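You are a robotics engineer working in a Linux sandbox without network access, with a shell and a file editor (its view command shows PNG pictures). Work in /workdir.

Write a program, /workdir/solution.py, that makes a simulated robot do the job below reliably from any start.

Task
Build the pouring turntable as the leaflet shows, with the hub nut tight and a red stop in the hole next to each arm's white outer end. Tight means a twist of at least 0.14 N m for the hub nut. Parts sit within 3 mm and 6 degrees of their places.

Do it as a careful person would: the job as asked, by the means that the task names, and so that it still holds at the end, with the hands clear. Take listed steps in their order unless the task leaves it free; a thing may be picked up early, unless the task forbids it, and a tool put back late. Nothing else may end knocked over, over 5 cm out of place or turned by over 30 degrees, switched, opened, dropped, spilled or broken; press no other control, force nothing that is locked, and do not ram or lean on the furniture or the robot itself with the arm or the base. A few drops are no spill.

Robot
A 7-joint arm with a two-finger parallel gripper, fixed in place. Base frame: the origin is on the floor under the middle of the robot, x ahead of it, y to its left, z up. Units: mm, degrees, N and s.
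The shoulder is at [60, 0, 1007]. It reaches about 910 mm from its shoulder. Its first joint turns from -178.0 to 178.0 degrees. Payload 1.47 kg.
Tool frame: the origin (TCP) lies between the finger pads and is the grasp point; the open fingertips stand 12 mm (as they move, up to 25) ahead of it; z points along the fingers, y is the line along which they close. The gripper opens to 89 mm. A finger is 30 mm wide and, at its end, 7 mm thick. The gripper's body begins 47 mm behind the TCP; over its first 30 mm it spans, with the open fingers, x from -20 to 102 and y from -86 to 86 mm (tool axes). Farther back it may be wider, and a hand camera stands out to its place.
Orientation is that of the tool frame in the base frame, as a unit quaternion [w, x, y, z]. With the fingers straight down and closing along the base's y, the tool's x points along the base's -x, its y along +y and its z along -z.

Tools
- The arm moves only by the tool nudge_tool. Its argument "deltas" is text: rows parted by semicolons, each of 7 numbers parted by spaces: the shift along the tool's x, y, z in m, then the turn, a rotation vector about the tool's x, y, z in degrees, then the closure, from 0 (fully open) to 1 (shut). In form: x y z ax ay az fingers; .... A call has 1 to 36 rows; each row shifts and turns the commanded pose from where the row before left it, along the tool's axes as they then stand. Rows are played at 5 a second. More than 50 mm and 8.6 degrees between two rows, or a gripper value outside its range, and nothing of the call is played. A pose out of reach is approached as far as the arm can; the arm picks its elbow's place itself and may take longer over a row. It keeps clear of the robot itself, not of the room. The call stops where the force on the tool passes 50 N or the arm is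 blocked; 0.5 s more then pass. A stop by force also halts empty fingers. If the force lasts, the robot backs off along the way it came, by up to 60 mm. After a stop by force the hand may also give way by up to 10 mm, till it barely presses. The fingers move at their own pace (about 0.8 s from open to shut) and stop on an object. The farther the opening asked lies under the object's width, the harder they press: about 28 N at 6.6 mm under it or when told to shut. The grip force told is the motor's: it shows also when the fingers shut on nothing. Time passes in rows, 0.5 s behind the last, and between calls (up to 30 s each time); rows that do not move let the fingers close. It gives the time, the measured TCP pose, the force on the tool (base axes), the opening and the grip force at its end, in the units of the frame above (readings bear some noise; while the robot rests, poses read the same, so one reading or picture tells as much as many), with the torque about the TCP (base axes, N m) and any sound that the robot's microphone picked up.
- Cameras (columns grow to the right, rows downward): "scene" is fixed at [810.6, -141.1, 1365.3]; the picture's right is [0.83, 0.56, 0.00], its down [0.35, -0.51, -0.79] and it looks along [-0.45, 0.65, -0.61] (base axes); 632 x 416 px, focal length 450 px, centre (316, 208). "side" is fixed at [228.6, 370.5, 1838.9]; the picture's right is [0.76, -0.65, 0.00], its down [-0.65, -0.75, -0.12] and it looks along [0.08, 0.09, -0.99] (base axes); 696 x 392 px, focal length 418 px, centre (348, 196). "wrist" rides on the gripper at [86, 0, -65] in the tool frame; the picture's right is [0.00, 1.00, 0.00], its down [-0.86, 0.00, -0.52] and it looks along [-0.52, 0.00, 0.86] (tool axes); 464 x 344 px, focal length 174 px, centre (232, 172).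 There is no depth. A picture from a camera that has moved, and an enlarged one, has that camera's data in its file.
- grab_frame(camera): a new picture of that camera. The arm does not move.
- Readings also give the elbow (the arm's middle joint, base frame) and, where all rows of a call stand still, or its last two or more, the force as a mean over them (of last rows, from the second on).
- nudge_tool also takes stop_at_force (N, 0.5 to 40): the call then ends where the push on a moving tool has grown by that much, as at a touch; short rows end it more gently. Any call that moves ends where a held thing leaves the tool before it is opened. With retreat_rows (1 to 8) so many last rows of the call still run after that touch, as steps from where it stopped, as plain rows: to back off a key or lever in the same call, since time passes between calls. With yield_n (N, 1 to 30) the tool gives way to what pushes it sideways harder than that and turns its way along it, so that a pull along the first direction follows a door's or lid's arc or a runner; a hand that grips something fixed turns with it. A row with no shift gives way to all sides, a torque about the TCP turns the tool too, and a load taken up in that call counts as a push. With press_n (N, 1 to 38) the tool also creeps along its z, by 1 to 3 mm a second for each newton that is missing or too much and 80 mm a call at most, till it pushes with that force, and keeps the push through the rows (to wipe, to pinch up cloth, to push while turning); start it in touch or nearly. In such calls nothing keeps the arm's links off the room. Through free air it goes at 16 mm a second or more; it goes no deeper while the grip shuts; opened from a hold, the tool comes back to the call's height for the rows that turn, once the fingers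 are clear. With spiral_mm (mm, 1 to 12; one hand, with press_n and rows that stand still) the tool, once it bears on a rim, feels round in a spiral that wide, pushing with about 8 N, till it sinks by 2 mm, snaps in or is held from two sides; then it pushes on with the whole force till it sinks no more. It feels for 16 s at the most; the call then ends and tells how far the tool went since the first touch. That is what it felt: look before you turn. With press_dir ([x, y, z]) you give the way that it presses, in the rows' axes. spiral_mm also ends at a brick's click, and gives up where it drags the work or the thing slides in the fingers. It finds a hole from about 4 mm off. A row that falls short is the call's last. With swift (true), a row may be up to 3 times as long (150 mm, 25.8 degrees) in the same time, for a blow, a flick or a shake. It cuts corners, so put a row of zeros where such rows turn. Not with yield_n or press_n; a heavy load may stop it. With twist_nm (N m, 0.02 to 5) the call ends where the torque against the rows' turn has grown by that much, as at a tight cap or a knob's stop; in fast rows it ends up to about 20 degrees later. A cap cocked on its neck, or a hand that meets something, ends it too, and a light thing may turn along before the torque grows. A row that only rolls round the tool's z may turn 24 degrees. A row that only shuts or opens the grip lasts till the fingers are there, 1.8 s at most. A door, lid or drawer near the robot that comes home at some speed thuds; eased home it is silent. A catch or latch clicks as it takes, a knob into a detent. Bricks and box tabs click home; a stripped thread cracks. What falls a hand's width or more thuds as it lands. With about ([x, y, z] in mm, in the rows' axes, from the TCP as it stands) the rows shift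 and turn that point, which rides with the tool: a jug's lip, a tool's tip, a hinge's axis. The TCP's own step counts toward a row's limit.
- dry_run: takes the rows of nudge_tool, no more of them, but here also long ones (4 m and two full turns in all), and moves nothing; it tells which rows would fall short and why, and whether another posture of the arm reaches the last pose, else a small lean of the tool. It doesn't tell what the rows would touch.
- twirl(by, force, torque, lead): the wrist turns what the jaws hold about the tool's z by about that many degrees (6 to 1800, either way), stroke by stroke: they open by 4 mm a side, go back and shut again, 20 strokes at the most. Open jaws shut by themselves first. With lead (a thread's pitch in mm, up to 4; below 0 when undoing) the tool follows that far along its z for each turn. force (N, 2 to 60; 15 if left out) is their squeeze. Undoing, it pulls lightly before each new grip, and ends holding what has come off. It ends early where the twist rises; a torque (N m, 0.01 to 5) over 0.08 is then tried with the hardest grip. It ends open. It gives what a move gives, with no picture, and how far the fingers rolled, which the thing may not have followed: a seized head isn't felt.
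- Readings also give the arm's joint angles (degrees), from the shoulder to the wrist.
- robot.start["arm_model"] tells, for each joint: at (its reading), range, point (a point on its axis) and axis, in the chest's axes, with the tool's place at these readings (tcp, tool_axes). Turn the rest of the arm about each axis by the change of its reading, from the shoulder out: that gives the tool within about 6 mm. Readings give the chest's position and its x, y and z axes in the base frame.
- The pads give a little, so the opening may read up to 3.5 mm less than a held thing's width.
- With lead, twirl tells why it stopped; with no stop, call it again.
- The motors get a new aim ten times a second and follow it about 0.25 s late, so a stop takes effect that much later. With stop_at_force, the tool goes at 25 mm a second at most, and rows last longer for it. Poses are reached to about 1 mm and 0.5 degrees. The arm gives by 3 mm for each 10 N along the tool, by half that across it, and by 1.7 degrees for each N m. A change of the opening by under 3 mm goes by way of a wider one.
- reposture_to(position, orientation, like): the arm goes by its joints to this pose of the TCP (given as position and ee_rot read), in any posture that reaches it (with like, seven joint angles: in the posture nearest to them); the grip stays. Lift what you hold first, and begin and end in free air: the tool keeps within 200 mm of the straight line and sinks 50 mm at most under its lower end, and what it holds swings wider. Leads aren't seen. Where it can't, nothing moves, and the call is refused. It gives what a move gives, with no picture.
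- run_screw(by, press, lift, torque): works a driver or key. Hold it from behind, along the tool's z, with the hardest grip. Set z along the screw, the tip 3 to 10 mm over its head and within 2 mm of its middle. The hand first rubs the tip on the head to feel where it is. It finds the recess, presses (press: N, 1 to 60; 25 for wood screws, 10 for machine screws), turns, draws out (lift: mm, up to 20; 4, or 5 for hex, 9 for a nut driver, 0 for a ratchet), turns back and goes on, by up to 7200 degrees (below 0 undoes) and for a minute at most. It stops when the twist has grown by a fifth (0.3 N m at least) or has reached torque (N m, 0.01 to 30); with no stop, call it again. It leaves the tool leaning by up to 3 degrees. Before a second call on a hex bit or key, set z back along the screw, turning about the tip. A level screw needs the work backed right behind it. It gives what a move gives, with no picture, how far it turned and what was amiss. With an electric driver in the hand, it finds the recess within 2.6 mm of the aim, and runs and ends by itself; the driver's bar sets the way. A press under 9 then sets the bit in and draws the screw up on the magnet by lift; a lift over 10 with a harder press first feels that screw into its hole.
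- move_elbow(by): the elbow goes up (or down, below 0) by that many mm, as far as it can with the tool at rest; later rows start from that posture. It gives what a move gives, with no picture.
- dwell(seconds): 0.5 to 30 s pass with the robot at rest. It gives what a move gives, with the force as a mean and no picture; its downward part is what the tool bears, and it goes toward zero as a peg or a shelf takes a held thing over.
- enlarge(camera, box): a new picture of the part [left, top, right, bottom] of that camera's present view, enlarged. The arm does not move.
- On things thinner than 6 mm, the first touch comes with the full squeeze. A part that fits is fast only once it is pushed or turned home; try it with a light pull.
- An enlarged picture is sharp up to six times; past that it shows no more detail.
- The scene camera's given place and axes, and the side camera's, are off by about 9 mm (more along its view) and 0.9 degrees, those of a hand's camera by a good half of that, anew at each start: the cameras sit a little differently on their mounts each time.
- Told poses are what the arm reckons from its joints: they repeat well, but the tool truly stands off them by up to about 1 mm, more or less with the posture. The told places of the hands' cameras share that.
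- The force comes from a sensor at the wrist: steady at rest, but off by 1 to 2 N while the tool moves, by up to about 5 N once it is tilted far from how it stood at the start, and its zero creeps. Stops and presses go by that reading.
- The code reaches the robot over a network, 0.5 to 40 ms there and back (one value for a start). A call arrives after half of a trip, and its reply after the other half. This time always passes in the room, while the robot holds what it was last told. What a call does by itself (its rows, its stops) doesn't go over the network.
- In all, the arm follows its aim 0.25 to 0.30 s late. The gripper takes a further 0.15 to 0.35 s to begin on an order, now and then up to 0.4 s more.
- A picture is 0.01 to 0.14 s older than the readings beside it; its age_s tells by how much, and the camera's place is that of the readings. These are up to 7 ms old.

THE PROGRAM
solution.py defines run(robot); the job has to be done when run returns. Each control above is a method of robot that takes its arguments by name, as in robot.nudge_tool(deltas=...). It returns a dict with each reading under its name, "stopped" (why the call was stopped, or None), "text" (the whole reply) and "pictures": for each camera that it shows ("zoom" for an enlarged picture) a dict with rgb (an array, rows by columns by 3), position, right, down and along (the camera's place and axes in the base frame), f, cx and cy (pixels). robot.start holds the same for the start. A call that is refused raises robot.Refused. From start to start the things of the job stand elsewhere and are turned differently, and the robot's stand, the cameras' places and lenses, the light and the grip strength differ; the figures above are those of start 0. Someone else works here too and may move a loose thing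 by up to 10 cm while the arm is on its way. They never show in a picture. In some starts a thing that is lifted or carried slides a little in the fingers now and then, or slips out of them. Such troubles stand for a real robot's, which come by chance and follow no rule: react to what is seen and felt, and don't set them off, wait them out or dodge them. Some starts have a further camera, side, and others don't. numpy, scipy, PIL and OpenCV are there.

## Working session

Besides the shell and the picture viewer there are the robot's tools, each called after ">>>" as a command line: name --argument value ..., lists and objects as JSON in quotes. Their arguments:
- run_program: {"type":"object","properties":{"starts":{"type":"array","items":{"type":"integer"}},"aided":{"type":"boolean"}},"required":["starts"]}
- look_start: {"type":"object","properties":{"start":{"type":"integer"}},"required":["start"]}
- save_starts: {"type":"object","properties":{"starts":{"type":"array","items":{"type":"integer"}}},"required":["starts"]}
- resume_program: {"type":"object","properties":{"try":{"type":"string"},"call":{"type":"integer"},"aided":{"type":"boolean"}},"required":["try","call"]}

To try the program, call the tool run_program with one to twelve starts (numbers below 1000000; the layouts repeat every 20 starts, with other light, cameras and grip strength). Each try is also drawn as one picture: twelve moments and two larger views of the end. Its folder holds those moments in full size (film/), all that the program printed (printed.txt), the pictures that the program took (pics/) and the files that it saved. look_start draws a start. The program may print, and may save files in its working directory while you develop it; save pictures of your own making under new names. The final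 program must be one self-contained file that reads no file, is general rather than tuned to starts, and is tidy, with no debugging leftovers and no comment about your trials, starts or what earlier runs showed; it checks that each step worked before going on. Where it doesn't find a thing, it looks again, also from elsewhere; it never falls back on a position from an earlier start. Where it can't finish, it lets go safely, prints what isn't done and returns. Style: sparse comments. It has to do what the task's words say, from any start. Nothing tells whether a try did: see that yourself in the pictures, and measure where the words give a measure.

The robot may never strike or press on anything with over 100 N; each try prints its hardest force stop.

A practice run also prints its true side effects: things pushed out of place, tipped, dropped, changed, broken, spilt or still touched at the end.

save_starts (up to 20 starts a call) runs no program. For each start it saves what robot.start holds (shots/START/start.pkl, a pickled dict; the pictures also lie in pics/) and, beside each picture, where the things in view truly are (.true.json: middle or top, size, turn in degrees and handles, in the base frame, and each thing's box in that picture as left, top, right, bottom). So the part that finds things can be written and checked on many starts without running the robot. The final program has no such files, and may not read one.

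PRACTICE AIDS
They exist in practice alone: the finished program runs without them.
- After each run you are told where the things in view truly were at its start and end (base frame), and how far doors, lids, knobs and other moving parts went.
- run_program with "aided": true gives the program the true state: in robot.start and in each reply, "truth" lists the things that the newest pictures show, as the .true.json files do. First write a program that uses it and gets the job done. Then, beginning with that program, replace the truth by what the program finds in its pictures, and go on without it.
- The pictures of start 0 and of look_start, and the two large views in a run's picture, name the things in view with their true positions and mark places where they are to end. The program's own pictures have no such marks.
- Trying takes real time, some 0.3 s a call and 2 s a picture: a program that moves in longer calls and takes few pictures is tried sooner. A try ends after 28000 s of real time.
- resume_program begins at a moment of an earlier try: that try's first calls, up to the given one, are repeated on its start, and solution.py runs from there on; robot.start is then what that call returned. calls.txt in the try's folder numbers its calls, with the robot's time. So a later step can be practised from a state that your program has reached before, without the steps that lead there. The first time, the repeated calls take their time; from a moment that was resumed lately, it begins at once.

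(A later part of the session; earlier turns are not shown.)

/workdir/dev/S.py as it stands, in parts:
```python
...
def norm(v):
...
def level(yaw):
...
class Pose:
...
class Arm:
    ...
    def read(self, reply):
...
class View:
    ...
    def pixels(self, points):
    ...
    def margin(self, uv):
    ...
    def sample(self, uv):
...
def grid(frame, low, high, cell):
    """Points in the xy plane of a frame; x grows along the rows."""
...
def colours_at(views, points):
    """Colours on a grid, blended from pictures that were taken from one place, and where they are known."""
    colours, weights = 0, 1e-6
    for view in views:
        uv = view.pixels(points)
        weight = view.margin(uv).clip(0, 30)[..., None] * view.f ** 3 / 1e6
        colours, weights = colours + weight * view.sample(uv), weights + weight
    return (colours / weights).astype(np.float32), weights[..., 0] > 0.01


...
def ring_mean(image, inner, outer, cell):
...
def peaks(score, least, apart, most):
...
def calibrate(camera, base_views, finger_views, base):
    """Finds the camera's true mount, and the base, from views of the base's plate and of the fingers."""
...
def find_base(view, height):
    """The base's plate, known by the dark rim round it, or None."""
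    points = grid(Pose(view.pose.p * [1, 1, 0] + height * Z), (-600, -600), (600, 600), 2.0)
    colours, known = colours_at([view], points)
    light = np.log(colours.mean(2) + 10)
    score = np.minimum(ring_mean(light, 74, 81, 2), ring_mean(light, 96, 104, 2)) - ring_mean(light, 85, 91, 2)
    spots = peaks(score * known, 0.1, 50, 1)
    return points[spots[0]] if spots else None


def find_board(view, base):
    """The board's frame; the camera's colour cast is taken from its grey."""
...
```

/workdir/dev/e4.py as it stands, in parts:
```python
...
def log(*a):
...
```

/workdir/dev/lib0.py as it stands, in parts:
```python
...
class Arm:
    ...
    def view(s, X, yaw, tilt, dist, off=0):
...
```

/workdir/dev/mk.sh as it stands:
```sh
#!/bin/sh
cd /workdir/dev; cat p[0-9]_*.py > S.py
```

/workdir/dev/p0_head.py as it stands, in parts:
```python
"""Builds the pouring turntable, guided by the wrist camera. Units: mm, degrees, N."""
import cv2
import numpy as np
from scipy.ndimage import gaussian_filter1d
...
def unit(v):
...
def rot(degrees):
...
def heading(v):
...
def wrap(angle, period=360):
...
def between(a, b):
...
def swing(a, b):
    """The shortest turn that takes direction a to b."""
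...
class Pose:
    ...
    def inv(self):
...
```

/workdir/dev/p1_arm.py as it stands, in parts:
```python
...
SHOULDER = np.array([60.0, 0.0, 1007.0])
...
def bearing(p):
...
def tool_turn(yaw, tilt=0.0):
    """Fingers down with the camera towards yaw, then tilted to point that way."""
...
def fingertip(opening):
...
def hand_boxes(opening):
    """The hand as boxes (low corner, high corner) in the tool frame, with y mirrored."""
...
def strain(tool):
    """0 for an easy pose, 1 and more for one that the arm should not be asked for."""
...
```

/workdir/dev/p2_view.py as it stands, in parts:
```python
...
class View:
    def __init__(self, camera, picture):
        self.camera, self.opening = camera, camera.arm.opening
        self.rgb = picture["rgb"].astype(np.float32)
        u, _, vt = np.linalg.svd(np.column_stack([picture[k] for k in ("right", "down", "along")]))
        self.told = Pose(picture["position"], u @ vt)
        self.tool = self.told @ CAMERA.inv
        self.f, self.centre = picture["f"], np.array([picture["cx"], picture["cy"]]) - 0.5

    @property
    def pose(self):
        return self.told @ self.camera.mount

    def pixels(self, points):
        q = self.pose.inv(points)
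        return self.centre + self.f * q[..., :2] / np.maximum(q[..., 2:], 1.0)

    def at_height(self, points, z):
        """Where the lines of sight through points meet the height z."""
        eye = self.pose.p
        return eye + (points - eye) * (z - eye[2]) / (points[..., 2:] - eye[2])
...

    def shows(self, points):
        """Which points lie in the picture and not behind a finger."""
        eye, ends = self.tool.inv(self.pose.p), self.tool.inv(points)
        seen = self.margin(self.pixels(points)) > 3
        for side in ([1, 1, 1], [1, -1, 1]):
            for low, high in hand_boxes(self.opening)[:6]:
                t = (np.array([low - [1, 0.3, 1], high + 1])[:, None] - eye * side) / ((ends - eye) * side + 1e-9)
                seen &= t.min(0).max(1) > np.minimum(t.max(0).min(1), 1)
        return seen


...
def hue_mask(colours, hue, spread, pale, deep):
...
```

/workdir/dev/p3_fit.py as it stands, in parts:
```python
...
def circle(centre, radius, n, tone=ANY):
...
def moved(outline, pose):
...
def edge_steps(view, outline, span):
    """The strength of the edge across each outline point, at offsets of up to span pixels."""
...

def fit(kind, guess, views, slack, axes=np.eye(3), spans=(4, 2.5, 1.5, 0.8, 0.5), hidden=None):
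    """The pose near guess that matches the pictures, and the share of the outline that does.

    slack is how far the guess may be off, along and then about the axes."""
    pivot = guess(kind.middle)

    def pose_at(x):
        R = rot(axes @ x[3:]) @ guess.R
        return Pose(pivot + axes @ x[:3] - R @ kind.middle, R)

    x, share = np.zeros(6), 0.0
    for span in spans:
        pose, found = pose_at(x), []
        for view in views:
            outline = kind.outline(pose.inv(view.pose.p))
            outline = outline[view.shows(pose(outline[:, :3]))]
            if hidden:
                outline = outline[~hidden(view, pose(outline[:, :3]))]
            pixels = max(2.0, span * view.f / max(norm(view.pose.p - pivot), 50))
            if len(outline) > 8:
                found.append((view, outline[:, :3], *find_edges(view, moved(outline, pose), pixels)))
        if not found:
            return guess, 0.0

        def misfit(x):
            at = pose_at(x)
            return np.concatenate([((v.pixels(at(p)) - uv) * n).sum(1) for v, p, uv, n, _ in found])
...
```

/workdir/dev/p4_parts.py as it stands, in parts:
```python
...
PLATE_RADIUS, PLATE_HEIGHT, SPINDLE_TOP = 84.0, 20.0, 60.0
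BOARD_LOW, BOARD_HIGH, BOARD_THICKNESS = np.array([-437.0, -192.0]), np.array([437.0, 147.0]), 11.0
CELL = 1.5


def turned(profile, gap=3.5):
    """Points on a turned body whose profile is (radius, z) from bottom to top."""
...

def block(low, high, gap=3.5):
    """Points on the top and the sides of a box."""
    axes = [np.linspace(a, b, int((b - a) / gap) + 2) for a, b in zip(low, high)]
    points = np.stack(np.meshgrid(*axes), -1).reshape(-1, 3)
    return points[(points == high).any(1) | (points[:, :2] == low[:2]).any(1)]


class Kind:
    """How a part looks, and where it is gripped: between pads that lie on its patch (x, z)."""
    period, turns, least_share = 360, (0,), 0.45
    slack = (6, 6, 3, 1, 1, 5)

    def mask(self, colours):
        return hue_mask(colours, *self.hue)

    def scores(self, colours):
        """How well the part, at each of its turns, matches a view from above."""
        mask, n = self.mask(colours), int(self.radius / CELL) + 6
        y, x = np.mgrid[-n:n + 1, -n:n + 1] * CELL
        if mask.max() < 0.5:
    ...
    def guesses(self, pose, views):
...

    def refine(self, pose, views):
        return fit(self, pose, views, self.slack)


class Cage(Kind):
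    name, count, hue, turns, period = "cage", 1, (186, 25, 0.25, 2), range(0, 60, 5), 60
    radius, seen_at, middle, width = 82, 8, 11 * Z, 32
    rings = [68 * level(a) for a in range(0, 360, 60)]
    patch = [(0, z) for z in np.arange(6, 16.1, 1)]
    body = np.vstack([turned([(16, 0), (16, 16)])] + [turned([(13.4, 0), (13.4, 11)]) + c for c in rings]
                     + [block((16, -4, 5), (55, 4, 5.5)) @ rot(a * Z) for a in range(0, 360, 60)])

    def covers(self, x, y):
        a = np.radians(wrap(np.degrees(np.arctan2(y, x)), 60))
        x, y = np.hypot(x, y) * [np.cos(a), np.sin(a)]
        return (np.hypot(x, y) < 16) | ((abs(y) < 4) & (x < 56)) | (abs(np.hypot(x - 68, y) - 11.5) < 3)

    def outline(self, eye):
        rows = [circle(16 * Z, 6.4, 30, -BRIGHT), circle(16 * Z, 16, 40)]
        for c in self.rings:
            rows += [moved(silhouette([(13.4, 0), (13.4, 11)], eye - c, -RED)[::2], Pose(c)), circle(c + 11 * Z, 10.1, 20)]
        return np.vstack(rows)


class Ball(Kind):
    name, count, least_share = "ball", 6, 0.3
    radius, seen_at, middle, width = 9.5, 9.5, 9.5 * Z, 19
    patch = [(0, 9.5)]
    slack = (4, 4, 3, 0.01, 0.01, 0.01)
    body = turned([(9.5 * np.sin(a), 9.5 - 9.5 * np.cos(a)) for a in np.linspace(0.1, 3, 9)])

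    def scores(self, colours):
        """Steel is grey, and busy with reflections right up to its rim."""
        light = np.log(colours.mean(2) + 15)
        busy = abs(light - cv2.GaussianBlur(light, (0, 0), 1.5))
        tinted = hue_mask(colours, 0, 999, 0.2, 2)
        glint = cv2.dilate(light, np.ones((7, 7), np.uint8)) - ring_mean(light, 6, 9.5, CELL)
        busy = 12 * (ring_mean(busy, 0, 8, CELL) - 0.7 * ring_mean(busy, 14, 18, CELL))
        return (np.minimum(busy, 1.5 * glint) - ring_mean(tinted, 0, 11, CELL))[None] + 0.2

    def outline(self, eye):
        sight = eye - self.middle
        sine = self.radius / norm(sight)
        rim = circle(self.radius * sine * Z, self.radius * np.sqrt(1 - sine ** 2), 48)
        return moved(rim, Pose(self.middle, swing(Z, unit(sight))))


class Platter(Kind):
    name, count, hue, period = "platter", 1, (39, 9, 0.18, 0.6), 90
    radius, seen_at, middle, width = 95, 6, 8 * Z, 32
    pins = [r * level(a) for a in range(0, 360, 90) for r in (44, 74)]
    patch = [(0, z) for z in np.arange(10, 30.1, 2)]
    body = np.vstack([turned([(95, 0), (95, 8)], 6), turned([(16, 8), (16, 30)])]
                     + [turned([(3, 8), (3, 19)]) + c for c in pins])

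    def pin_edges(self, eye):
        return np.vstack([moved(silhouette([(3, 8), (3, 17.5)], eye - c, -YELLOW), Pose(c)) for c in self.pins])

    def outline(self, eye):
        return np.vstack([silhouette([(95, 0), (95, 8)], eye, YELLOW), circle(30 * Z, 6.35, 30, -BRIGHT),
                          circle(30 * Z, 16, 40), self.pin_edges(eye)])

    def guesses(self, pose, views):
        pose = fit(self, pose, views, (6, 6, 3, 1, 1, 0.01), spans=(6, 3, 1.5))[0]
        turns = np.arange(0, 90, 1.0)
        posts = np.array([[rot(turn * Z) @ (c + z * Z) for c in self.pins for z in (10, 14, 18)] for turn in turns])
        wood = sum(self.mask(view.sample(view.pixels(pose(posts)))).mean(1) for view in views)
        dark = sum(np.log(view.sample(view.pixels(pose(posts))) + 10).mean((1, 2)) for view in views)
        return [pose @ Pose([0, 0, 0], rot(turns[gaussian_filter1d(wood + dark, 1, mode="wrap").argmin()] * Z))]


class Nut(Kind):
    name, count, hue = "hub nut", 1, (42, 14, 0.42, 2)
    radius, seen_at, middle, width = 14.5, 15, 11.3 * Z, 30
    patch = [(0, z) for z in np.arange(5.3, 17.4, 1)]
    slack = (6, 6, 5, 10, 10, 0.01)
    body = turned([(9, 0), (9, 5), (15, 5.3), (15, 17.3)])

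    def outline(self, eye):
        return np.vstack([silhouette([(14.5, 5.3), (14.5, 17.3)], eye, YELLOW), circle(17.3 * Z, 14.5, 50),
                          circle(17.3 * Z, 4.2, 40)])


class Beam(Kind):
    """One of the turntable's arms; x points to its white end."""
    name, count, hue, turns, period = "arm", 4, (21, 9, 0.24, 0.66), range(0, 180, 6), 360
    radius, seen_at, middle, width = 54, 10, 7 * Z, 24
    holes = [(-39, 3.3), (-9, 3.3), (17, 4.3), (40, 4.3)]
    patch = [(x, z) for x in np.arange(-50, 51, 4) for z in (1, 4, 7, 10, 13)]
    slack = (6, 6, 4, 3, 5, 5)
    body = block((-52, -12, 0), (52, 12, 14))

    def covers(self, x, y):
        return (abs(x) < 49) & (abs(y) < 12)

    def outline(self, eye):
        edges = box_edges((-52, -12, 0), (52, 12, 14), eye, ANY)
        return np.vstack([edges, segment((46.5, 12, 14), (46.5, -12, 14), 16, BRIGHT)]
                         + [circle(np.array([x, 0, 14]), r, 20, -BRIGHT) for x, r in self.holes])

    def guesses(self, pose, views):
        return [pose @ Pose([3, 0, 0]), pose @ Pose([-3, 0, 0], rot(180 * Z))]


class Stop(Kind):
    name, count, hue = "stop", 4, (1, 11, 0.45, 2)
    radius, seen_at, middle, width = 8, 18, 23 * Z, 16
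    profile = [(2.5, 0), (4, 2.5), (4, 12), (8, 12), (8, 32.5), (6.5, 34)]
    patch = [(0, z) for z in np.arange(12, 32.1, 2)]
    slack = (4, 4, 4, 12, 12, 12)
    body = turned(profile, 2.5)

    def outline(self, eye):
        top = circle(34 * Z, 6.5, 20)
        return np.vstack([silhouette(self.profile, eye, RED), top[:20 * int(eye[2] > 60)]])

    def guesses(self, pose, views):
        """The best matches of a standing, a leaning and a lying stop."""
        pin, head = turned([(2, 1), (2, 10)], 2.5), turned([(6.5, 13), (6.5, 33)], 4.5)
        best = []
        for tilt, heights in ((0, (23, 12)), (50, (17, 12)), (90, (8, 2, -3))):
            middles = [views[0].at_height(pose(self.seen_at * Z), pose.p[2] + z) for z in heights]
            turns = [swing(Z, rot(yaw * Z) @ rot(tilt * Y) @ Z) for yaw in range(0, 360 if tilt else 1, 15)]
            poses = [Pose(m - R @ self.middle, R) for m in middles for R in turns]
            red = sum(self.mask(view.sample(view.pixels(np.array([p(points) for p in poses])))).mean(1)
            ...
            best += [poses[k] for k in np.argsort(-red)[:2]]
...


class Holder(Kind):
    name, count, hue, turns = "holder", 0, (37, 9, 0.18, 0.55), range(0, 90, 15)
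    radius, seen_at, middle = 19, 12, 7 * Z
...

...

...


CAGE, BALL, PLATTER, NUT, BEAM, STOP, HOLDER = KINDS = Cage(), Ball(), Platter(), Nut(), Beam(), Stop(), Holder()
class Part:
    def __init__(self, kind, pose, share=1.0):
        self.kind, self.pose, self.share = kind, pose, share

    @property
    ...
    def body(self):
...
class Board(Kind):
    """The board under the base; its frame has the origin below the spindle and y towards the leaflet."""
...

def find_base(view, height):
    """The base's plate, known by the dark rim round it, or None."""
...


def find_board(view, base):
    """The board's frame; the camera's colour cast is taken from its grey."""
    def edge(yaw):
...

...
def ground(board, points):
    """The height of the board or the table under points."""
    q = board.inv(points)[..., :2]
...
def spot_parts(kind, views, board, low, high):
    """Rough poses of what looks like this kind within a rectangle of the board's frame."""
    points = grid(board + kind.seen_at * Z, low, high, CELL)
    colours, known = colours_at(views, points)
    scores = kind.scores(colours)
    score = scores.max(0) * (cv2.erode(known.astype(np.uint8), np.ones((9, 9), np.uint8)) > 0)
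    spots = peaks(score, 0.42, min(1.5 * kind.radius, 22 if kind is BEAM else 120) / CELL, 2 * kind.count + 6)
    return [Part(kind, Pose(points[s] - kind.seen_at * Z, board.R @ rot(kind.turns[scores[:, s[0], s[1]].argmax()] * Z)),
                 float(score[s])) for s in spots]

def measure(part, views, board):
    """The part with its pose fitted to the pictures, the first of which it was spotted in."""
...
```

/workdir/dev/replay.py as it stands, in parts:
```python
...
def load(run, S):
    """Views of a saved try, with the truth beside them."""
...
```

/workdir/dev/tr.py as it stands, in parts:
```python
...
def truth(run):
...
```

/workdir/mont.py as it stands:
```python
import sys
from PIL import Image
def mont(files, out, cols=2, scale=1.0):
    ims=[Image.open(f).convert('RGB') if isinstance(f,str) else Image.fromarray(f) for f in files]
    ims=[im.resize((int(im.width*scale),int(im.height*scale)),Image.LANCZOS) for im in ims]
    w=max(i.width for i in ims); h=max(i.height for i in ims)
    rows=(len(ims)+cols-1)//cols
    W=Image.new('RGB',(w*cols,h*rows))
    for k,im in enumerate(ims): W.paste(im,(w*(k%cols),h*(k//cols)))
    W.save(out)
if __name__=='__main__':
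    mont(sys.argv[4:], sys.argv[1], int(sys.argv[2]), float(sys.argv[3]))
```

```bash
cd /workdir/dev && python3 - <<'E'
s=open('p4_parts.py').read()
s=s.replace('''    colours, known = colours_at([view], points)
    light = np.log(colours.mean(2) + 10)
    score = np.minimum(ring_mean(light, 74, 81, 2), ring_mean(light, 96, 104, 2)) - ring_mean(light, 85, 91, 2)
    spots = peaks(score * known, 0.1, 50, 1)
''','''    uv = view.pixels(points)
    light = np.log(view.sample(uv).mean(2) + 10)
    score = np.minimum(ring_mean(light, 74, 81, 2), ring_mean(light, 96, 104, 2)) - ring_mean(light, 85, 91, 2)
    spots = peaks(score * (view.margin(uv) > 15), 0.1, 50, 1)
''')
open('p4_parts.py','w').write(s)
E
./mk.sh; cat > prep.py <<'E'
from replay import *
import S
from S import *
from tr import truth, D
from mont import mont
NAME={'ball cage':'cage','steel ball':'ball','turntable platter':'platter','turntable arm':'arm','canvas stop':'stop'}
def each():
    for run in [r for r in D if len(sys.argv)<2 or r.split('start')[1] in sys.argv[1:]]:
        start,calls,cam,V=load(run,S)
        b,s=calibrate(cam,[V[1],V[8],V[10],V[12]],[V[9],V[13]],find_base(V[0],761))
        yield run,V,b,find_board(V[0],b),truth(run)
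E
cat > t3.py <<'E'
from prep import *
rows=[]
for run,V,b,board,T in each():
    row=[]
    for t in T:
        if t['name']=='steel ball':
            c,k=colours_at(V[2:8],grid(Pose(t['centre'],board.R),(-24,-24),(24,24),1.0)); row.append(c.clip(0,255).astype(np.uint8))
    rows.append(np.hstack(row)); print(run,b,end='; ')
mont(rows,'/tmp/a.png',2,2.2)
E
python3 t3.py
```

```text
006_start0 [389.69 557.96 761.36]; 006_start1 [458.87 486.92 762.05]; 006_start2 [317.04 486.88 762.42]; 006_start3 [422.88 524.57 762.07]; 005_start6 [495.36 522.89 762.43]; 006_start7 [423.79 451.77 762.36]; 005_start8 [494.62 524.26 761.52]; 006_start9 [387.49 417.38 761.83]; 006_start11 [319.05 487.15 761.94]; 006_start12 [352.59 522.73 762.49]; 005_start13 [386.57 488.96 761.33]; 006_start15 [459.68 488.1  761.96]; 006_start16 [317.4  487.4  760.74]; 006_start18 [353.09 451.54 761.54]; 006_start19 [352.88 451.78 760.83]; 
```

View /tmp/a.png

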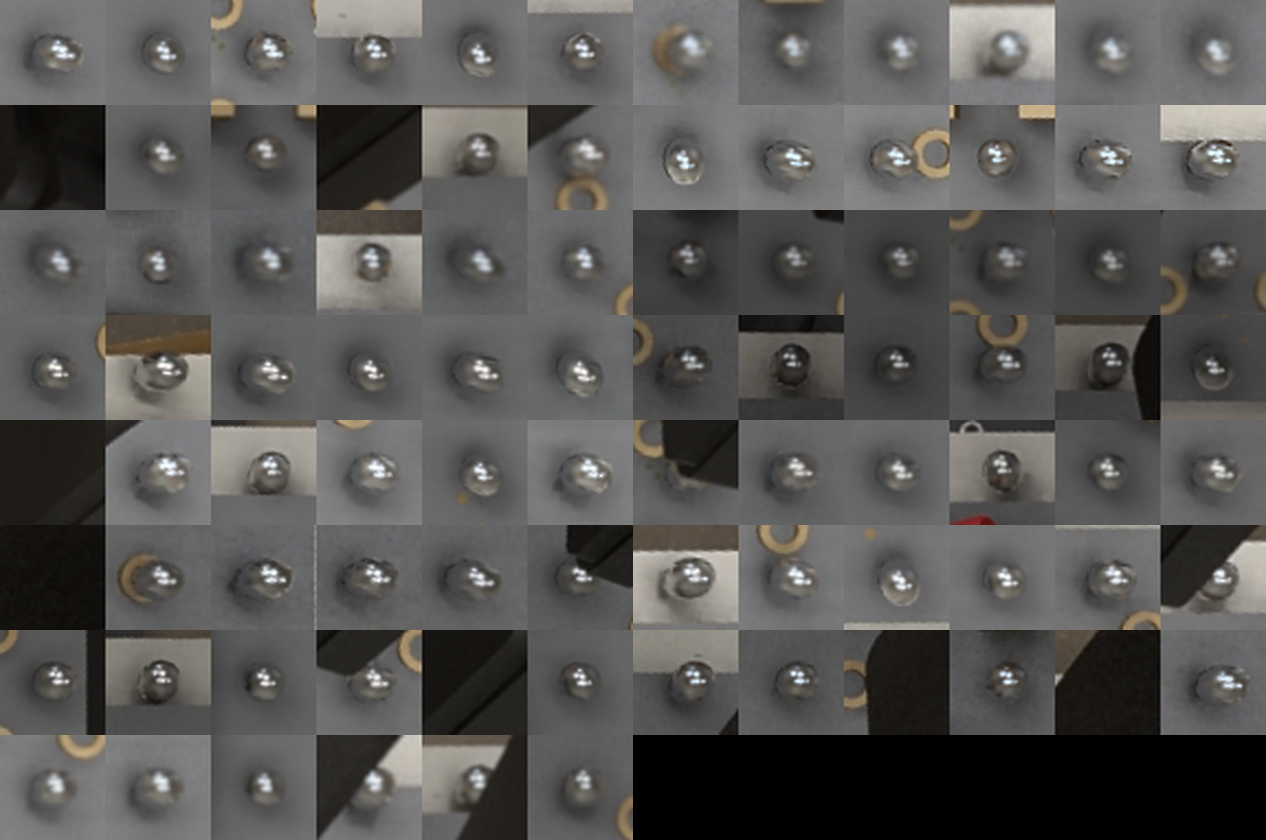

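```bash
cd /workdir/dev && python3 - <<'E'
s=open('p4_parts.py').read()
a=s.index('        """Steel is grey'); b=s.index('    def outline(self, eye):\n        sight')
s=s[:a]+'''        """A ball is grey, with a glint that outshines its rim all round."""
        light = cv2.GaussianBlur(np.log(colours.mean(2) + 15), (0, 0), 1.1)
        rim = np.max([np.roll(light, np.round(4.7 * level(a)[:2]).astype(int), (0, 1)) for a in range(0, 360, 30)], 0)
        tinted = ring_mean(hue_mask(colours, 0, 999, 0.2, 2), 0, 7, CELL)
        return (0.35 + np.minimum(light - rim, 0.3) + ring_mean(light, 0, 5, CELL) - ring_mean(light, 7, 10, CELL) - tinted)[None]

'''+s[b:]
open('p4_parts.py','w').write(s)
E
./mk.sh; cat > t3.py <<'E'
from prep import *
ims=[]
for run,V,b,board,T in each():
    P=spot_parts(BALL,V[2:8],board,(-520,-245),(520,170)); out=[]
    for p in P[:10]:
        d=min([norm((p.pose.p-t['centre'])[:2]) for t in T if NAME[t['name']]=='ball'])
        v=max(V[2:8],key=lambda v:v.margin(v.pixels(p.middle)))
        m=measure(p,[v],board)
        out.append('%d%s%d'%(p.share*100,'*' if d<12 else '-',m.share*100))
        if d>12 and p.share>0.55: ims.append(colours_at(V[2:8],grid(Pose(p.middle,board.R),(-24,-24),(24,24),1.0))[0].clip(0,255).astype(np.uint8))
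    print(run,' '.join(out))
mont(ims,'/tmp/a.png',14,2)
E
python3 t3.py
```

```text
006_start0 100*77 96*37 96*85 94*75 91*61 90*72 84-10 80-12 76-24 76-0
006_start1 105*46 99*57 99*71 99*51 96*51 80-12 78-56 73-23 72-42 71-44
006_start2 104*0 102*74 100*79 80-21 80-0 79*89 78-0 76-0 72-18 72-0
006_start3 95*79 94*68 93*75 92*77 87-50 85*60 83*84 80-38 77-0 75-17
005_start6 105*52 104*63 101*62 99*91 98*70 68-54 67-52 66-54 65-36 65-51
006_start7 105*77 103*86 102*58 102*54 101*62 98*49 74-55 74-8 74-35 74-0
005_start8 104*52 101*83 101*85 101*68 100*63 97*75 74-44 72-52 70-52 69-33
006_start9 99*69 96*84 96*68 90*74 88*80 86*24 78-0 77*81 76-10 74-17
006_start11 99*59 99*81 97*75 96*0 80-0 79*83 77-21 75-25 71-17 71-15
006_start12 100*72 100*32 99*76 99*38 93-0 79-20 75-18 75-0 74-30 74-29
005_start13 110*0 103*77 100*76 99*100 96*72 93-33 85-0 75-0 69-41 69-17
006_start15 99*59 99*40 98*69 98*81 94*97 83-11 82*79 80-55 77*20 72-43
006_start16 104*34 100*66 98*52 97*83 85*83 82-0 82-0 81-20 71-12 70-20
006_start18 98*67 98*71 98*56 89*70 78-0 77-13 76-22 74-0 73-0 73-55
006_start19 111*0 97*81 97*50 96*52 96*72 92*42 82-0 81-37 80-0 78-38
```

View /tmp/a.png

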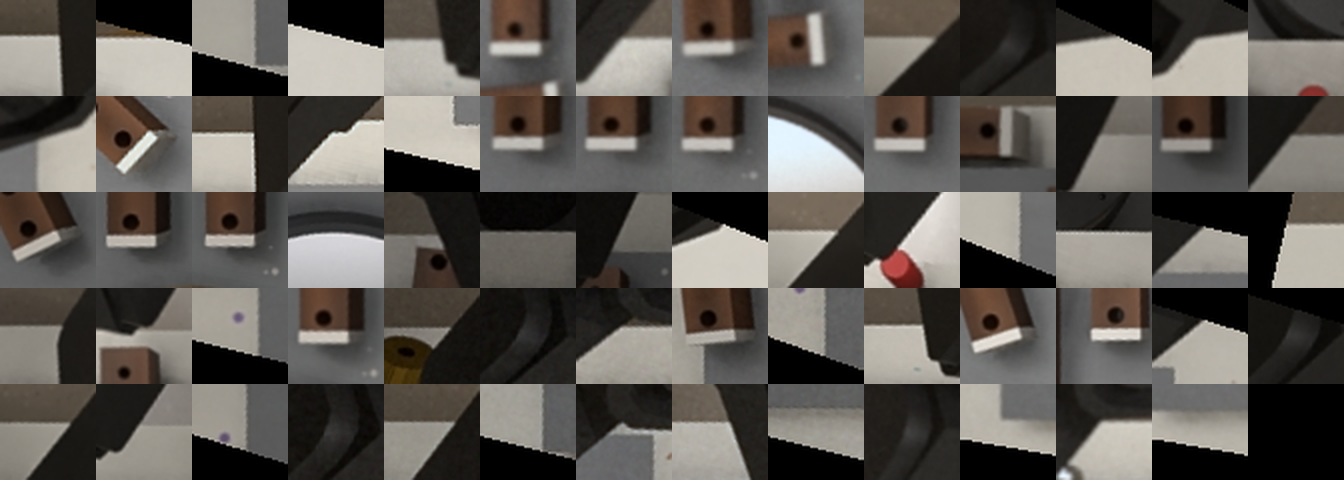

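```bash
cd /workdir/dev && python3 - <<'E'
s=open('p4_parts.py').read()
s=s.replace("return (0.35 + np.minimum(light - rim, 0.3) + ring_mean(light, 0, 5, CELL) - ring_mean(light, 7, 10, CELL) - tinted)[None]","return (0.2 + 2 * (light - rim) - tinted)[None]")
s=s.replace('''    scores = kind.scores(colours)
    score = scores.max(0) * (cv2.erode(known.astype(np.uint8), np.ones((9, 9), np.uint8)) > 0)
    spots = peaks(score, 0.42, min(1.5 * kind.radius, 22 if kind is BEAM else 120) / CELL, 2 * kind.count + 6)
''','''    scores = kind.scores(colours)
    score = scores.max(0) * (cv2.erode(known.astype(np.uint8), np.ones((9, 9), np.uint8)) > 0)
    spots = peaks(score, 0.42, min(1.5 * kind.radius, 22 if kind is BEAM else 120) / CELL, 2 * kind.count + 6)
    spots = [s for s in spots if any(view.shows(points[s][None])[0] for view in views)]
''')
open('p4_parts.py','w').write(s)
E
./mk.sh; sed -i 's/p.share>0.55/p.share>0.45/' t3.py; python3 t3.py
```

```text
006_start0 116*55 106*37 104*61 102*85 96*72 88*72 48-29 44-15 43-20
006_start1 110*42 97*49 97*71 96*57 87*51 55*56
006_start2 125*74 113*79 72*89 48-17 44-9
006_start3 98*60 98*72 97*68 91*60 90*79 71*84 44-32 43-33 42-40 42-13
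005_start6 127*69 123*56 123*43 122*91 120*53 68*72 49-16 46-19
006_start7 122*77 119*58 119*62 109*86 103*54 94*42 53-20 42-10
005_start8 125*85 119*75 117*66 117*52 103*63 103*83 68-40 52-18 48-53 47-11
006_start9 128*43 121*84 111*50 109*44 95*74 84*81 48-42 46-23 45-26
006_start11 104*64 99*81 94*75 73*83 53-36 47-8 45-34
006_start12 113*32 109*74 109*74 99*38 58*66 46-19 43-12 42-11
005_start13 131*100 128*51 118*71 118*76 52-44 49-34 49-26 48-41 43-29 42-49
006_start15 118*48 113*81 107*71 94*97 93*79 51-39 47-13
006_start16 120*83 119*42 117*66 106*47 90*83 42-12
006_start18 123*68 114*64 112*71 103*70 44-38 44-24 42-21 42-29
006_start19 116*56 111*81 106*72 98*50 47-17 46-12 44-29
```

View /tmp/a.png

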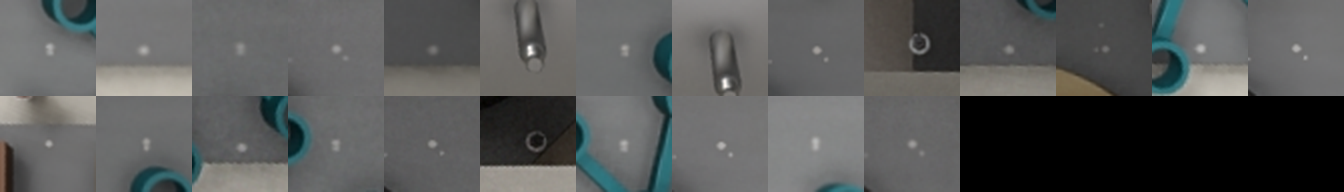

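```bash
cd /workdir/dev && python3 - <<'E'
s=open('p3_fit.py').read()
s=s.replace("spans=(4, 2.5, 1.5, 0.8, 0.5), hidden=None):","spans=(4, 2.5, 1.5, 0.8, 0.5), front=()):")
s=s.replace("slack is how far the guess may be off, along and then about the axes.\"\"\"","slack is how far the guess may be off, along and then about the axes; parts in front hide it.\"\"\"")
s=s.replace('''            outline = outline[view.shows(pose(outline[:, :3]))]
            if hidden:
                outline = outline[~hidden(view, pose(outline[:, :3]))]
''','''            outline = outline[view.shows(pose(outline[:, :3]), front)]
''')
open('p3_fit.py','w').write(s)
s=open('p2_view.py').read()
s=s.replace('''    def shows(self, points):
        """Which points lie in the picture and not behind a finger."""
        eye, ends = self.tool.inv(self.pose.p), self.tool.inv(points)
        seen = self.margin(self.pixels(points)) > 3
''','''    def command(self, tool):
        """What to ask of the arm so that the tool, as this picture reckons it, comes to a pose."""
        return Pose(self.aim.p + tool.p - self.tool.p, tool.R @ self.tool.R.T @ self.aim.R)

    def shows(self, points, front=()):
        """Which points lie in the picture, and neither behind a finger nor behind a part in front."""
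        eye, ends, uv = self.tool.inv(self.pose.p), self.tool.inv(points), self.pixels(points)
        seen = self.margin(uv) > 3
        for part in front:
            hull = cv2.convexHull(self.pixels(part.body).astype(np.float32))[:, 0]
            side = unit(np.roll(hull, -1, 0) - hull)
            seen &= ((uv[:, None] - hull) * side[:, ::-1] * [1, -1]).sum(2).max(1) > 4
''')
s=s.replace("self.camera, self.opening = camera, camera.arm.opening","self.camera, self.opening, self.aim = camera, camera.arm.opening, camera.arm.aim")
open('p2_view.py','w').write(s)

s=open('p4_parts.py').read()
s=s[:s.index('def find_base(')]
s=s.replace('''    period, turns, least_share = 360, (0,), 0.45
    slack = (6, 6, 3, 1, 1, 5)
''','''    turns, least_score, least_share = (0,), 0.5, 0.45
    slack = (6, 6, 3, 1, 1, 5)
    round, rolls, tilts, shifts = False, range(0, 360, 15), (0, 10, 20, 30, 40), (0, -5, -10)
''')
s=s.replace('''name, count, hue, turns, period = "cage", 1, (186, 25, 0.25, 2), range(0, 60, 5), 60''','''name, count, hue, turns = "cage", 1, (186, 25, 0.25, 2), range(0, 60, 5)''')
s=s.replace('''name, count, least_share = "ball", 6, 0.3''','''name, count, least_share, round = "ball", 6, 0.3, True''')
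s=s.replace('''name, count, hue, period = "platter", 1, (39, 9, 0.18, 0.6), 90''','''name, count, hue = "platter", 1, (39, 9, 0.18, 0.6)''')
s=s.replace('''name, count, hue = "hub nut", 1, (42, 14, 0.42, 2)''','''name, count, hue, round = "hub nut", 1, (42, 14, 0.42, 2), True
    tilts, shifts = (0,), (0,)''')
s=s.replace('''name, count, hue, turns, period = "arm", 4, (21, 9, 0.24, 0.66), range(0, 180, 6), 360''','''name, count, hue, turns = "arm", 4, (21, 9, 0.24, 0.66), range(0, 180, 6)
    rolls, tilts, shifts = (0, 180), (0, 8, 16, 24, 32, -8, -16), (0, -10, 10, -25, 25, -45, 45)''')
s=s.replace("patch = [(x, z) for x in np.arange(-50, 51, 4) for z in (1, 4, 7, 10, 13)]","patch = [(x, z) for x in np.arange(-50, 51, 4) for z in (1, 4, 7, 10, 13)]\n    grip = np.array([-18.0, 0, 7])")
s=s.replace('''name, count, hue = "stop", 4, (1, 11, 0.45, 2)''','''name, count, hue, round = "stop", 4, (1, 11, 0.45, 2), True
    tilts, shifts = range(-60, 61, 10), (0, -5, 5, -10, 10)''')
s=s.replace('''name, count, hue, turns = "holder", 0, (37, 9, 0.18, 0.55), range(0, 90, 15)''','''name, count, hue, turns, least_score = "holder", 4, (37, 9, 0.18, 0.55), range(0, 90, 15), 0.65''')
s=s.replace('''    def refine(self, pose, views):
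        return fit(self, pose, views, self.slack)
''','''    @property
    def grip(self):
        return np.mean(self.patch, 0)[1] * Z
''')
s=s.replace('''        self.kind, self.pose, self.share = kind, pose, share
''','''        if kind.round:
            tilt = between(pose.axis, Z)
            yaw = heading(pose.axis) if tilt > 3 else bearing(pose.p)
            pose = Pose(pose.p, swing(Z, pose.axis) @ rot(yaw * Z))
        self.kind, self.pose, self.share = kind, pose, share
''')
open('p4_parts.py','w').write(s.rstrip()+'\n\n\n')
E
cat > p5_scene.py <<'E'
# ---------------------------------------------------------------- the bench

def find_base(view, height):
    """Places where the base's plate may be; it is known by the dark rim round it."""
    points = grid(Pose(view.pose.p * [1, 1, 0] + height * Z), (-600, -600), (600, 600), 2.0)
    uv = view.pixels(points)
    light = np.log(view.sample(uv).mean(2) + 10)
    score = np.minimum(ring_mean(light, 74, 81, 2), ring_mean(light, 96, 104, 2)) - ring_mean(light, 85, 91, 2)
    reach = np.hypot(*np.moveaxis(points - SHOULDER, -1, 0)[:2])
    return [points[s] for s in peaks(score * (view.margin(uv) > 15) * (reach > 300) * (reach < 850), 0.1, 50, 2)]


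def find_board(view, base):
    """The board's frame; the camera's colour cast is taken from its grey."""
    def edge(yaw):
        outline = moved(Board().outline(None), Pose(origin, rot(yaw * Z)))
        return (edge_steps(view, outline, 2)[3].max(1).clip(0, 8) * view.shows(outline[:, :3])).sum()

    origin = base - PLATE_HEIGHT * Z
    guess = Pose(origin, rot(max(bearing(base) - 90 + np.arange(-80, 80, 0.5), key=edge) * Z))
    board = fit(Board(), guess, [view], (0.1, 0.1, 0.1, 0.01, 0.01, 2), spans=(8, 4))[0]
    grey = view.sample(view.pixels(grid(board, BOARD_LOW + 30, BOARD_HIGH - 30, 15))).reshape(-1, 3) + 1
    view.camera.gain /= np.median(grey / grey.mean(1, keepdims=True), 0)
    return Pose(origin, rot(heading(board.R[:, 0]) * Z))


class Bench:
    """What is known of the board and of the parts that lie about or have been fitted."""
    LOW, HIGH = np.array([-560.0, -250.0]), np.array([560.0, 185.0])

    def __init__(self, board):
        self.board, self.plate = board, board + PLATE_HEIGHT * Z
        self.loose, self.fitted = [], []
        base = turned([(92, -PLATE_HEIGHT), (92, 0), (6, 0), (6, 50), (4, 50), (4, SPINDLE_TOP)], 4.5)
        self.fixed = np.vstack([self.plate(base), board(block((*BOARD_LOW, -0.1), (*BOARD_HIGH, 0), 4, top=False))])

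    def ground(self, points):
        """The height of the board or the table under points."""
        q = self.board.inv(points)[..., :2]
        return self.board.p[2] - BOARD_THICKNESS * ((q < BOARD_LOW) | (q > BOARD_HIGH)).any(-1)

    def supports(self, view, point, rise):
        """Heights of what a thing may rest on that is seen towards point, rise above its foot."""
        def foot(z):
            return view.at_height(point, z + rise)

        heights = {float(z) for z in self.ground(foot(self.board.p[2]) + circle(0 * Z, 14, 6)[:, :3])}
        decks = [(self.plate.p[2], 95)] + [(p.pose.p[2] + 8, 100) for p in self.fitted if p.kind is PLATTER]
        return list(heights) + [z for z, radius in decks[-1:] if norm((foot(z) - self.plate.p)[:2]) < radius]

    def spot(self, kind, views, low, high):
        """Rough poses of what looks like this kind within a rectangle of the board's frame."""
        points = grid(self.board + kind.seen_at * Z, low, high, CELL)
        colours, known = colours_at(views, points)
        scores = kind.scores(colours)
        score = scores.max(0) * cv2.erode(known.astype(np.uint8), np.ones((9, 9), np.uint8))
        taken = [p.body for p in self.fitted if p.kind in (kind, PLATTER) and (p.kind is kind or kind is HOLDER)]
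        taken = [views[0].at_height(body, points[0, 0, 2]) for body in taken + [self.plate(Z * np.c_[0:61:5])]]
        spots = []
        for y, x in peaks(score, kind.least_score, min(1.5 * kind.radius, 22 if kind is BEAM else 120) / CELL, 24):
            point = points[y, x]
            if min(np.hypot(*(body - point).T[:2]).min() for body in taken) > 7 - 7 * (kind in (CAGE, PLATTER)):
                if any(view.shows(point[None])[0] for view in views) and len(spots) < kind.count + 3:
                    pose = Pose(point - kind.seen_at * Z, self.board.R @ rot(kind.turns[scores[:, y, x].argmax()] * Z))
                    spots.append((pose, score[y, x]))
                    taken.append(pose(kind.body))
        return spots

    def measure(self, kind, pose, views):
        """A spotted part, with its pose fitted to the pictures; it was spotted in the first."""
        seen, fits = pose(kind.seen_at * Z), []
        for z in self.supports(views[0], seen, kind.seen_at):
            rested = Pose(views[0].at_height(seen, z + kind.seen_at) - kind.seen_at * Z, pose.R)
            fits += [fit(kind, guess, views, kind.slack, spans=(5, 2.5)) for guess in kind.guesses(rested, views)]
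        fits = [fit(kind, pose, views, kind.slack, spans=(2.5, 1.5, 0.8, 0.5))
                for pose, _ in sorted(fits, key=lambda f: -f[1])[:3]]
        return Part(kind, *max(fits, key=lambda f: f[1]))

    def scan(self, tiles, others=(), centre=None, half=0.0):
        """Renews the loose parts, all or those round a centre, from tiles of one view and other views."""
        low, high = self.LOW, self.HIGH
        if centre is not None:
            middle = self.board.inv(centre)[:2]
            low, high = np.maximum(low, middle - half - 30), np.minimum(high, middle + half + 30)
        for kind in KINDS:
            found = []
            if sum(p.kind is kind for p in self.fitted) < kind.count:
                for pose, score in self.spot(kind, tiles, low, high):
                    tile = max(tiles, key=lambda view: view.margin(view.pixels(pose.p)) / view.f)
                    part = self.measure(kind, pose, [tile, *others])
                    twin = any(p.kind is kind and norm(p.middle - part.middle) < 10 for p in found + self.fitted)
                    if not twin and (part.share > kind.least_share or score > 0.8):
                        found.append(part)
            kept = [p for p in self.loose if p.kind is not kind or (
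                centre is not None and abs(self.board.inv(p.middle)[:2] - middle).max() > half - kind.radius / 2
                and all(norm(p.middle - q.middle) > 15 for q in found))]
            self.loose = kept + found

    def obstacles(self, near, but=None):
        points = np.vstack([self.fixed] + [p.body for p in self.loose + self.fitted if p is not but])
        return points[np.hypot(*(points - near).T[:2]) < 60 + 2.5 * (points[:, 2] - near[2] + 40).clip(0)]

    def clearance(self, tool, points, width, opening):
        """The least gap round a hand that shuts from opening to width: to points, the ground and the leaflet."""
        boxes = hand_boxes(opening)
        boxes[:2, 0, 1], boxes[0, 1, 2] = width / 2, fingertip(width)
        spare = np.array([0, 0, 1, 2, 3, 5, 6, 8, 10])
        corners = tool(np.array([np.where(pick, boxes[:, 0], boxes[:, 1]) * [1, side, 1]
                                 for pick in np.ndindex(2, 2, 2) for side in (1, -1)]))
        q = self.board.inv(corners)
        gap = (np.minimum(corners[..., 2] - self.ground(corners), 170 + 0.3 * q[..., 2] - q[..., 1]) - spare).min()
        if len(points) and gap > 0:
            q = tool.inv(points)
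            q[:, 1] = abs(q[:, 1])
            d = np.maximum(boxes[:, None, 0] - q, q - boxes[:, None, 1])
            gap = min(gap, ((np.sqrt((d.clip(0) ** 2).sum(2)) + d.max(2).clip(None, 0)).min(1) - spare).min())
        return gap


# ---------------------------------------------------------------- choosing a grasp

def holds(kind):
    """Poses of the tool on a part before any roll about its axis, each with its cost."""
    patch, tip, found = np.array([(x, 0, z) for x, z in kind.patch]), fingertip(kind.width), []
    for tilt, shift, depth in product(kind.tilts, kind.shifts, (0, 1.5, 3, 4.5, 6, 7.5, 9, 12)):
        R = tool_turn(0, tilt)
        tool = Pose(kind.grip - R @ [shift, 0, tip - depth], R)
        q = tool.inv(patch)
        inside = np.minimum(15 - abs(q[:, 0]), tip - q[:, 2])
        found.append((tool, (inside / (7 if kind is BALL else 2)).clip(0, 1).sum(), abs(shift)))
    most = max(cover for _, cover, _ in found)
    return [(tool, 2.5 * (1 - cover / most) ** 2 + 0.006 * shift) for tool, cover, shift in found if cover > 0.25 * most]


def pose_cost(tool):
    tilt, hard = between(tool.axis, -Z), strain(tool)
    if tilt > 62 or hard >= 1:
        return np.inf
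    return 0.15 * (tilt / 30) ** 2 + 1.5 * hard ** 2 + 0.05 * (wrap(heading(tool.R[:, 0]) - bearing(tool.p)) / 90) ** 2


def gap_cost(gap):
    return np.exp((1 - gap) / 1.1) if gap > 0.3 else np.inf


def best_seat(bench, kind, grasp, seats, points, bound=np.inf):
    """The cheapest of the seats (pose, cost, ...) for a part with this grasp, as (cost, seat)."""
    best = (bound, None)
    for cost, k in sorted((seat[1] + pose_cost(seat[0] @ grasp), k) for k, seat in enumerate(seats)):
        if cost >= best[0]:
            break
        cost += gap_cost(bench.clearance(seats[k][0] @ grasp, points, kind.width, kind.width + RELEASE))
        if cost < best[0]:
            best = (cost, seats[k])
    return best


def plan_grasp(bench, part, seats):
    """The cheapest (cost, grasp, opening) that takes the part from where it is to one of the seats."""
    kind, options, placing, best = part.kind, [], {}, (np.inf, None, None)
    around, points = bench.obstacles(part.middle, but=part), bench.obstacles(bench.plate.p + 80 * Z, but=part)
    for k, (hold, cost) in enumerate(holds(kind)):
        for roll in kind.rolls:
            grasp = Pose(kind.grip, rot(roll * Z)) @ (hold + -kind.grip)
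            options.append((cost + pose_cost(part.pose @ grasp), k if kind.round else len(options), grasp))
    for cost, key, grasp in sorted(options, key=lambda option: option[0]):
        if cost + placing.get(key, 0) >= best[0]:
            continue
        own = kind.body[abs(grasp.inv(kind.body)[:, 1]) > kind.width / 2 + 3]
        gap, opening = min((gap_cost(bench.clearance(part.pose @ grasp, np.vstack([around, part.pose(own)]),
                                                     kind.width, kind.width + play)) + extra, kind.width + play)
                           for play, extra in ((13, 0), (7, 0.25)))
        if cost + gap < best[0]:
            if key not in placing:
                placing[key] = best_seat(bench, kind, grasp, seats, points)[0]
            if cost + gap + placing[key] < best[0]:
                best = (cost + gap + placing[key], grasp, opening)
    return best


E
python3 - <<'E'
s=open('/workdir/dev/p4_parts.py').read()
s=s.replace('''def block(low, high, gap=3.5):
    """Points on the top and the sides of a box."""''','''def block(low, high, gap=3.5, top=True):
    """Points on the sides and the top of a box."""''')
s=s.replace("return points[(points == high).any(1) | (points[:, :2] == low[:2]).any(1)]","return points[(points == high)[:, :2 + top].any(1) | (points == low)[:, :2].any(1)]")
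s=s.replace("CELL = 1.5\n","CELL, RELEASE = 1.5, 7.0\n")
open('/workdir/dev/p4_parts.py','w').write(s)
s=open('/workdir/dev/p0_head.py').read()
s=s.replace('import cv2\n','from itertools import product\n\nimport cv2\n')
open('/workdir/dev/p0_head.py','w').write(s)
s=open('/workdir/dev/prep.py').read()
s=s.replace("find_base(V[0],761))","find_base(V[0],761)[0])")
open('/workdir/dev/prep.py','w').write(s)
E
./mk.sh; cat > t3.py <<'E'
from prep import *
import time
B={}
for run,V,b,board,T in each():
    t0=time.time(); bench=Bench(board); bench.scan(V[2:8]); print(run,round(time.time()-t0,1)); B[run]=bench
    for kind in KINDS:
        out=[]
        for p in bench.loose:
            if p.kind is not kind: continue
            c=[t for t in T if NAME[t['name']]==kind.name]; o='%d'%(p.share*100)
            if c:
                mid=p.pose({'stop':17,'platter':15,'cage':8}.get(kind.name,kind.middle[2])*Z)
                t=min(c,key=lambda t:norm(mid-t['centre'])); o+='/%.0f'%norm(mid-t['centre'])
                if kind is STOP: o+='(t%d,%d)'%(between(p.pose.axis,Z),t['tilt'])
                if kind in(BEAM,PLATTER,CAGE): o+='(y%d)'%wrap(heading(p.pose.R[:,0])-t['yaw'],{'arm':360,'platter':90,'cage':60}[kind.name])
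            elif kind is NUT: o+='(z%.0f t%d)'%(p.pose.p[2]-board.p[2],between(p.pose.axis,Z))
            out.append(o)
        print(' ',kind.name[:4],' '.join(out),end='')
    print()
E
python3 t3.py
```

```text
006_start0 2.0
  cage 85/3(y0)  ball 54/16 44/20 64/11 85/3 77/2 70/4  plat 69/2(y0)  hub  95(z-6 t16)  arm 95/1(y0) 56/8(y0) 95/1(y0)  stop 87/18(t1,0) 95/17(t2,0) 88/12(t2,0) 98/18(t93,90)  hold 100 86 98 100
006_start1 1.9
  cage 76/3(y0)  ball 55/14 55/7 71/7 55/8 52/2 68/18  plat 72/2(y0)  hub  83(z-24 t14)  arm 81/3(y0) 72/5(y0) 73/16(y0)  stop 82/17(t3,0) 81/22(t3,0) 83/31(t4,0) 84/30(t3,0)  hold 90 86 93 93
006_start2 2.1
  cage 81/3(y0)  ball 74/5 81/2 89/8  plat 73/1(y0)  hub  77(z-9 t3)  arm 85/2(y0) 80/3(y0) 89/1(y0) 79/9(y0)  stop 86/27(t1,0) 82/19(t3,0) 84/32(t2,0) 83/30(t2,0)  hold 78 82 59 74
006_start3 2.0
  cage 81/1(y0)  ball 61/27 77/16 60/9 75/31 58/13 84/2  plat 66/2(y1)  hub  57(z-22 t10)  arm 99/2(y0) 97/4(y0) 99/2(y0) 99/2(y0)  stop 88/13(t0,0) 100/9(t1,0) 88/14(t0,0) 98/13(t1,0)  hold 86 100 100 93
005_start6 1.9
  cage 77/3(y0)  ball 48/4 88/3 65/6 46/15 58/5 85/18  plat 70/2(y0)  hub  51(z-19 t15)  arm 82/1(y0) 82/3(y0) 81/4(y-1) 82/4(y0)  stop 89/21(t3,0) 80/8(t2,0) 83/25(t3,0) 78/25(t3,0)  hold 82 80 100 91
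006_start7 1.8
  cage 86/2(y0)  ball 55/9 84/19 64/20 88/5 52/12 44/4  plat 69/2(y0)  hub    arm 87/2(y0) 85/4(y1) 84/2(y0) 82/4(y0)  stop 86/9(t1,0) 88/16(t3,0) 88/16(t5,0) 85/24(t0,0)  hold 78 74 58 83
005_start8 1.9
  cage 91/3(y0)  ball 62/8 77/18 85/12 54/16 65/15 81/3  plat 85/1(y0)  hub  91(z-14 t3)  arm 99/2(y0) 98/2(y0) 99/3(y0) 92/7(y1)  stop 88/16(t1,0) 89/20(t1,0) 87/20(t3,0) 91/19(t5,0)  hold 100 82 100 83
006_start9 1.9
  cage 82/1(y0)  ball 71/11 64/2 82/3 47/14 82/13 93/21  plat 68/1(y0)  hub  92(z-17 t2)  arm 95/8(y1) 96/5(y1) 96/2(y0) 95/3(y0)  stop 93/19(t1,0) 90/9(t1,0) 83/17(t2,0) 89/19(t91,90)  hold 60 82 93 87
006_start11 1.9
  cage 88/3(y0)  ball 64/18 81/7 75/7 81/2 36/152  plat 68/2(y0)  hub  90(z-7 t2)  arm 96/2(y0) 95/2(y0) 97/4(y0) 95/2(y0)  stop 88/12(t1,0) 86/9(t1,0) 97/27(t1,0) 92/17(t90,90)  hold 60 86 83 76
006_start12 1.9
  cage 89/1(y0)  ball 55/15 77/18 52/16 72/2 83/28  plat 80/3(y0)  hub  93(z-2 t10)  arm 86/4(y0) 93/3(y0) 90/4(y0) 65/4(y0)  stop 88/11(t1,0) 86/25(t2,0) 85/27(t3,0) 87/8(t134,51)  hold 72 74 59 77
005_start13 2.0
  cage 86/2(y0)  ball 77/3 100/4 74/4 72/8 51/187  plat 72/3(y0)  hub  72(z-44 t35)  arm 98/2(y0) 99/3(y0) 100/4(y0) 97/8(y1)  stop 88/22(t0,0) 87/15(t1,0) 95/16(t2,0) 78/13(t7,0)  hold 95 84 86 97
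006_start15 2.0
  cage 86/2(y0)  ball 53/12 81/5 54/5 97/6 75/10 39/81  plat 78/1(y0)  hub  96(z-13 t14)  arm 94/0(y0) 95/1(y0) 90/5(y1) 55/4(y178)  stop 83/23(t1,0) 86/13(t1,0) 93/11(t1,0) 86/12(t45,51)  hold 91 78 100 71
006_start16 2.0
  cage 87/2(y0)  ball 83/7 42/5 55/5 72/17 83/1  plat 80/2(y0)  hub  87(z-12 t8)  arm 93/4(y1) 91/5(y1) 93/6(y1) 96/4(y0)  stop 90/18(t1,0) 89/11(t1,0) 84/26(t1,0) 89/18(t1,0)  hold 80 79 73 56
006_start18 2.0
  cage 77/1(y0)  ball 71/5 77/17 56/16 75/21  plat 60/3(y0)  hub  95(z-13 t18)  arm 93/5(y1) 95/5(y1) 97/6(y1) 96/6(y0)  stop 86/11(t1,0) 89/15(t1,0) 84/16(t1,0) 96/19(t93,90)  hold 86 69 86 79
006_start19 1.9
  cage 77/4(y0)  ball 64/15 78/19 81/10 44/14  plat 72/2(y0)  hub  89(z-0 t11)  arm 81/9(y1) 77/9(y0) 82/8(y1)  stop 87/13(t2,0) 86/17(t3,0) 84/25(t1,0) 87/17(t2,0)  hold 81 60 79 87
```

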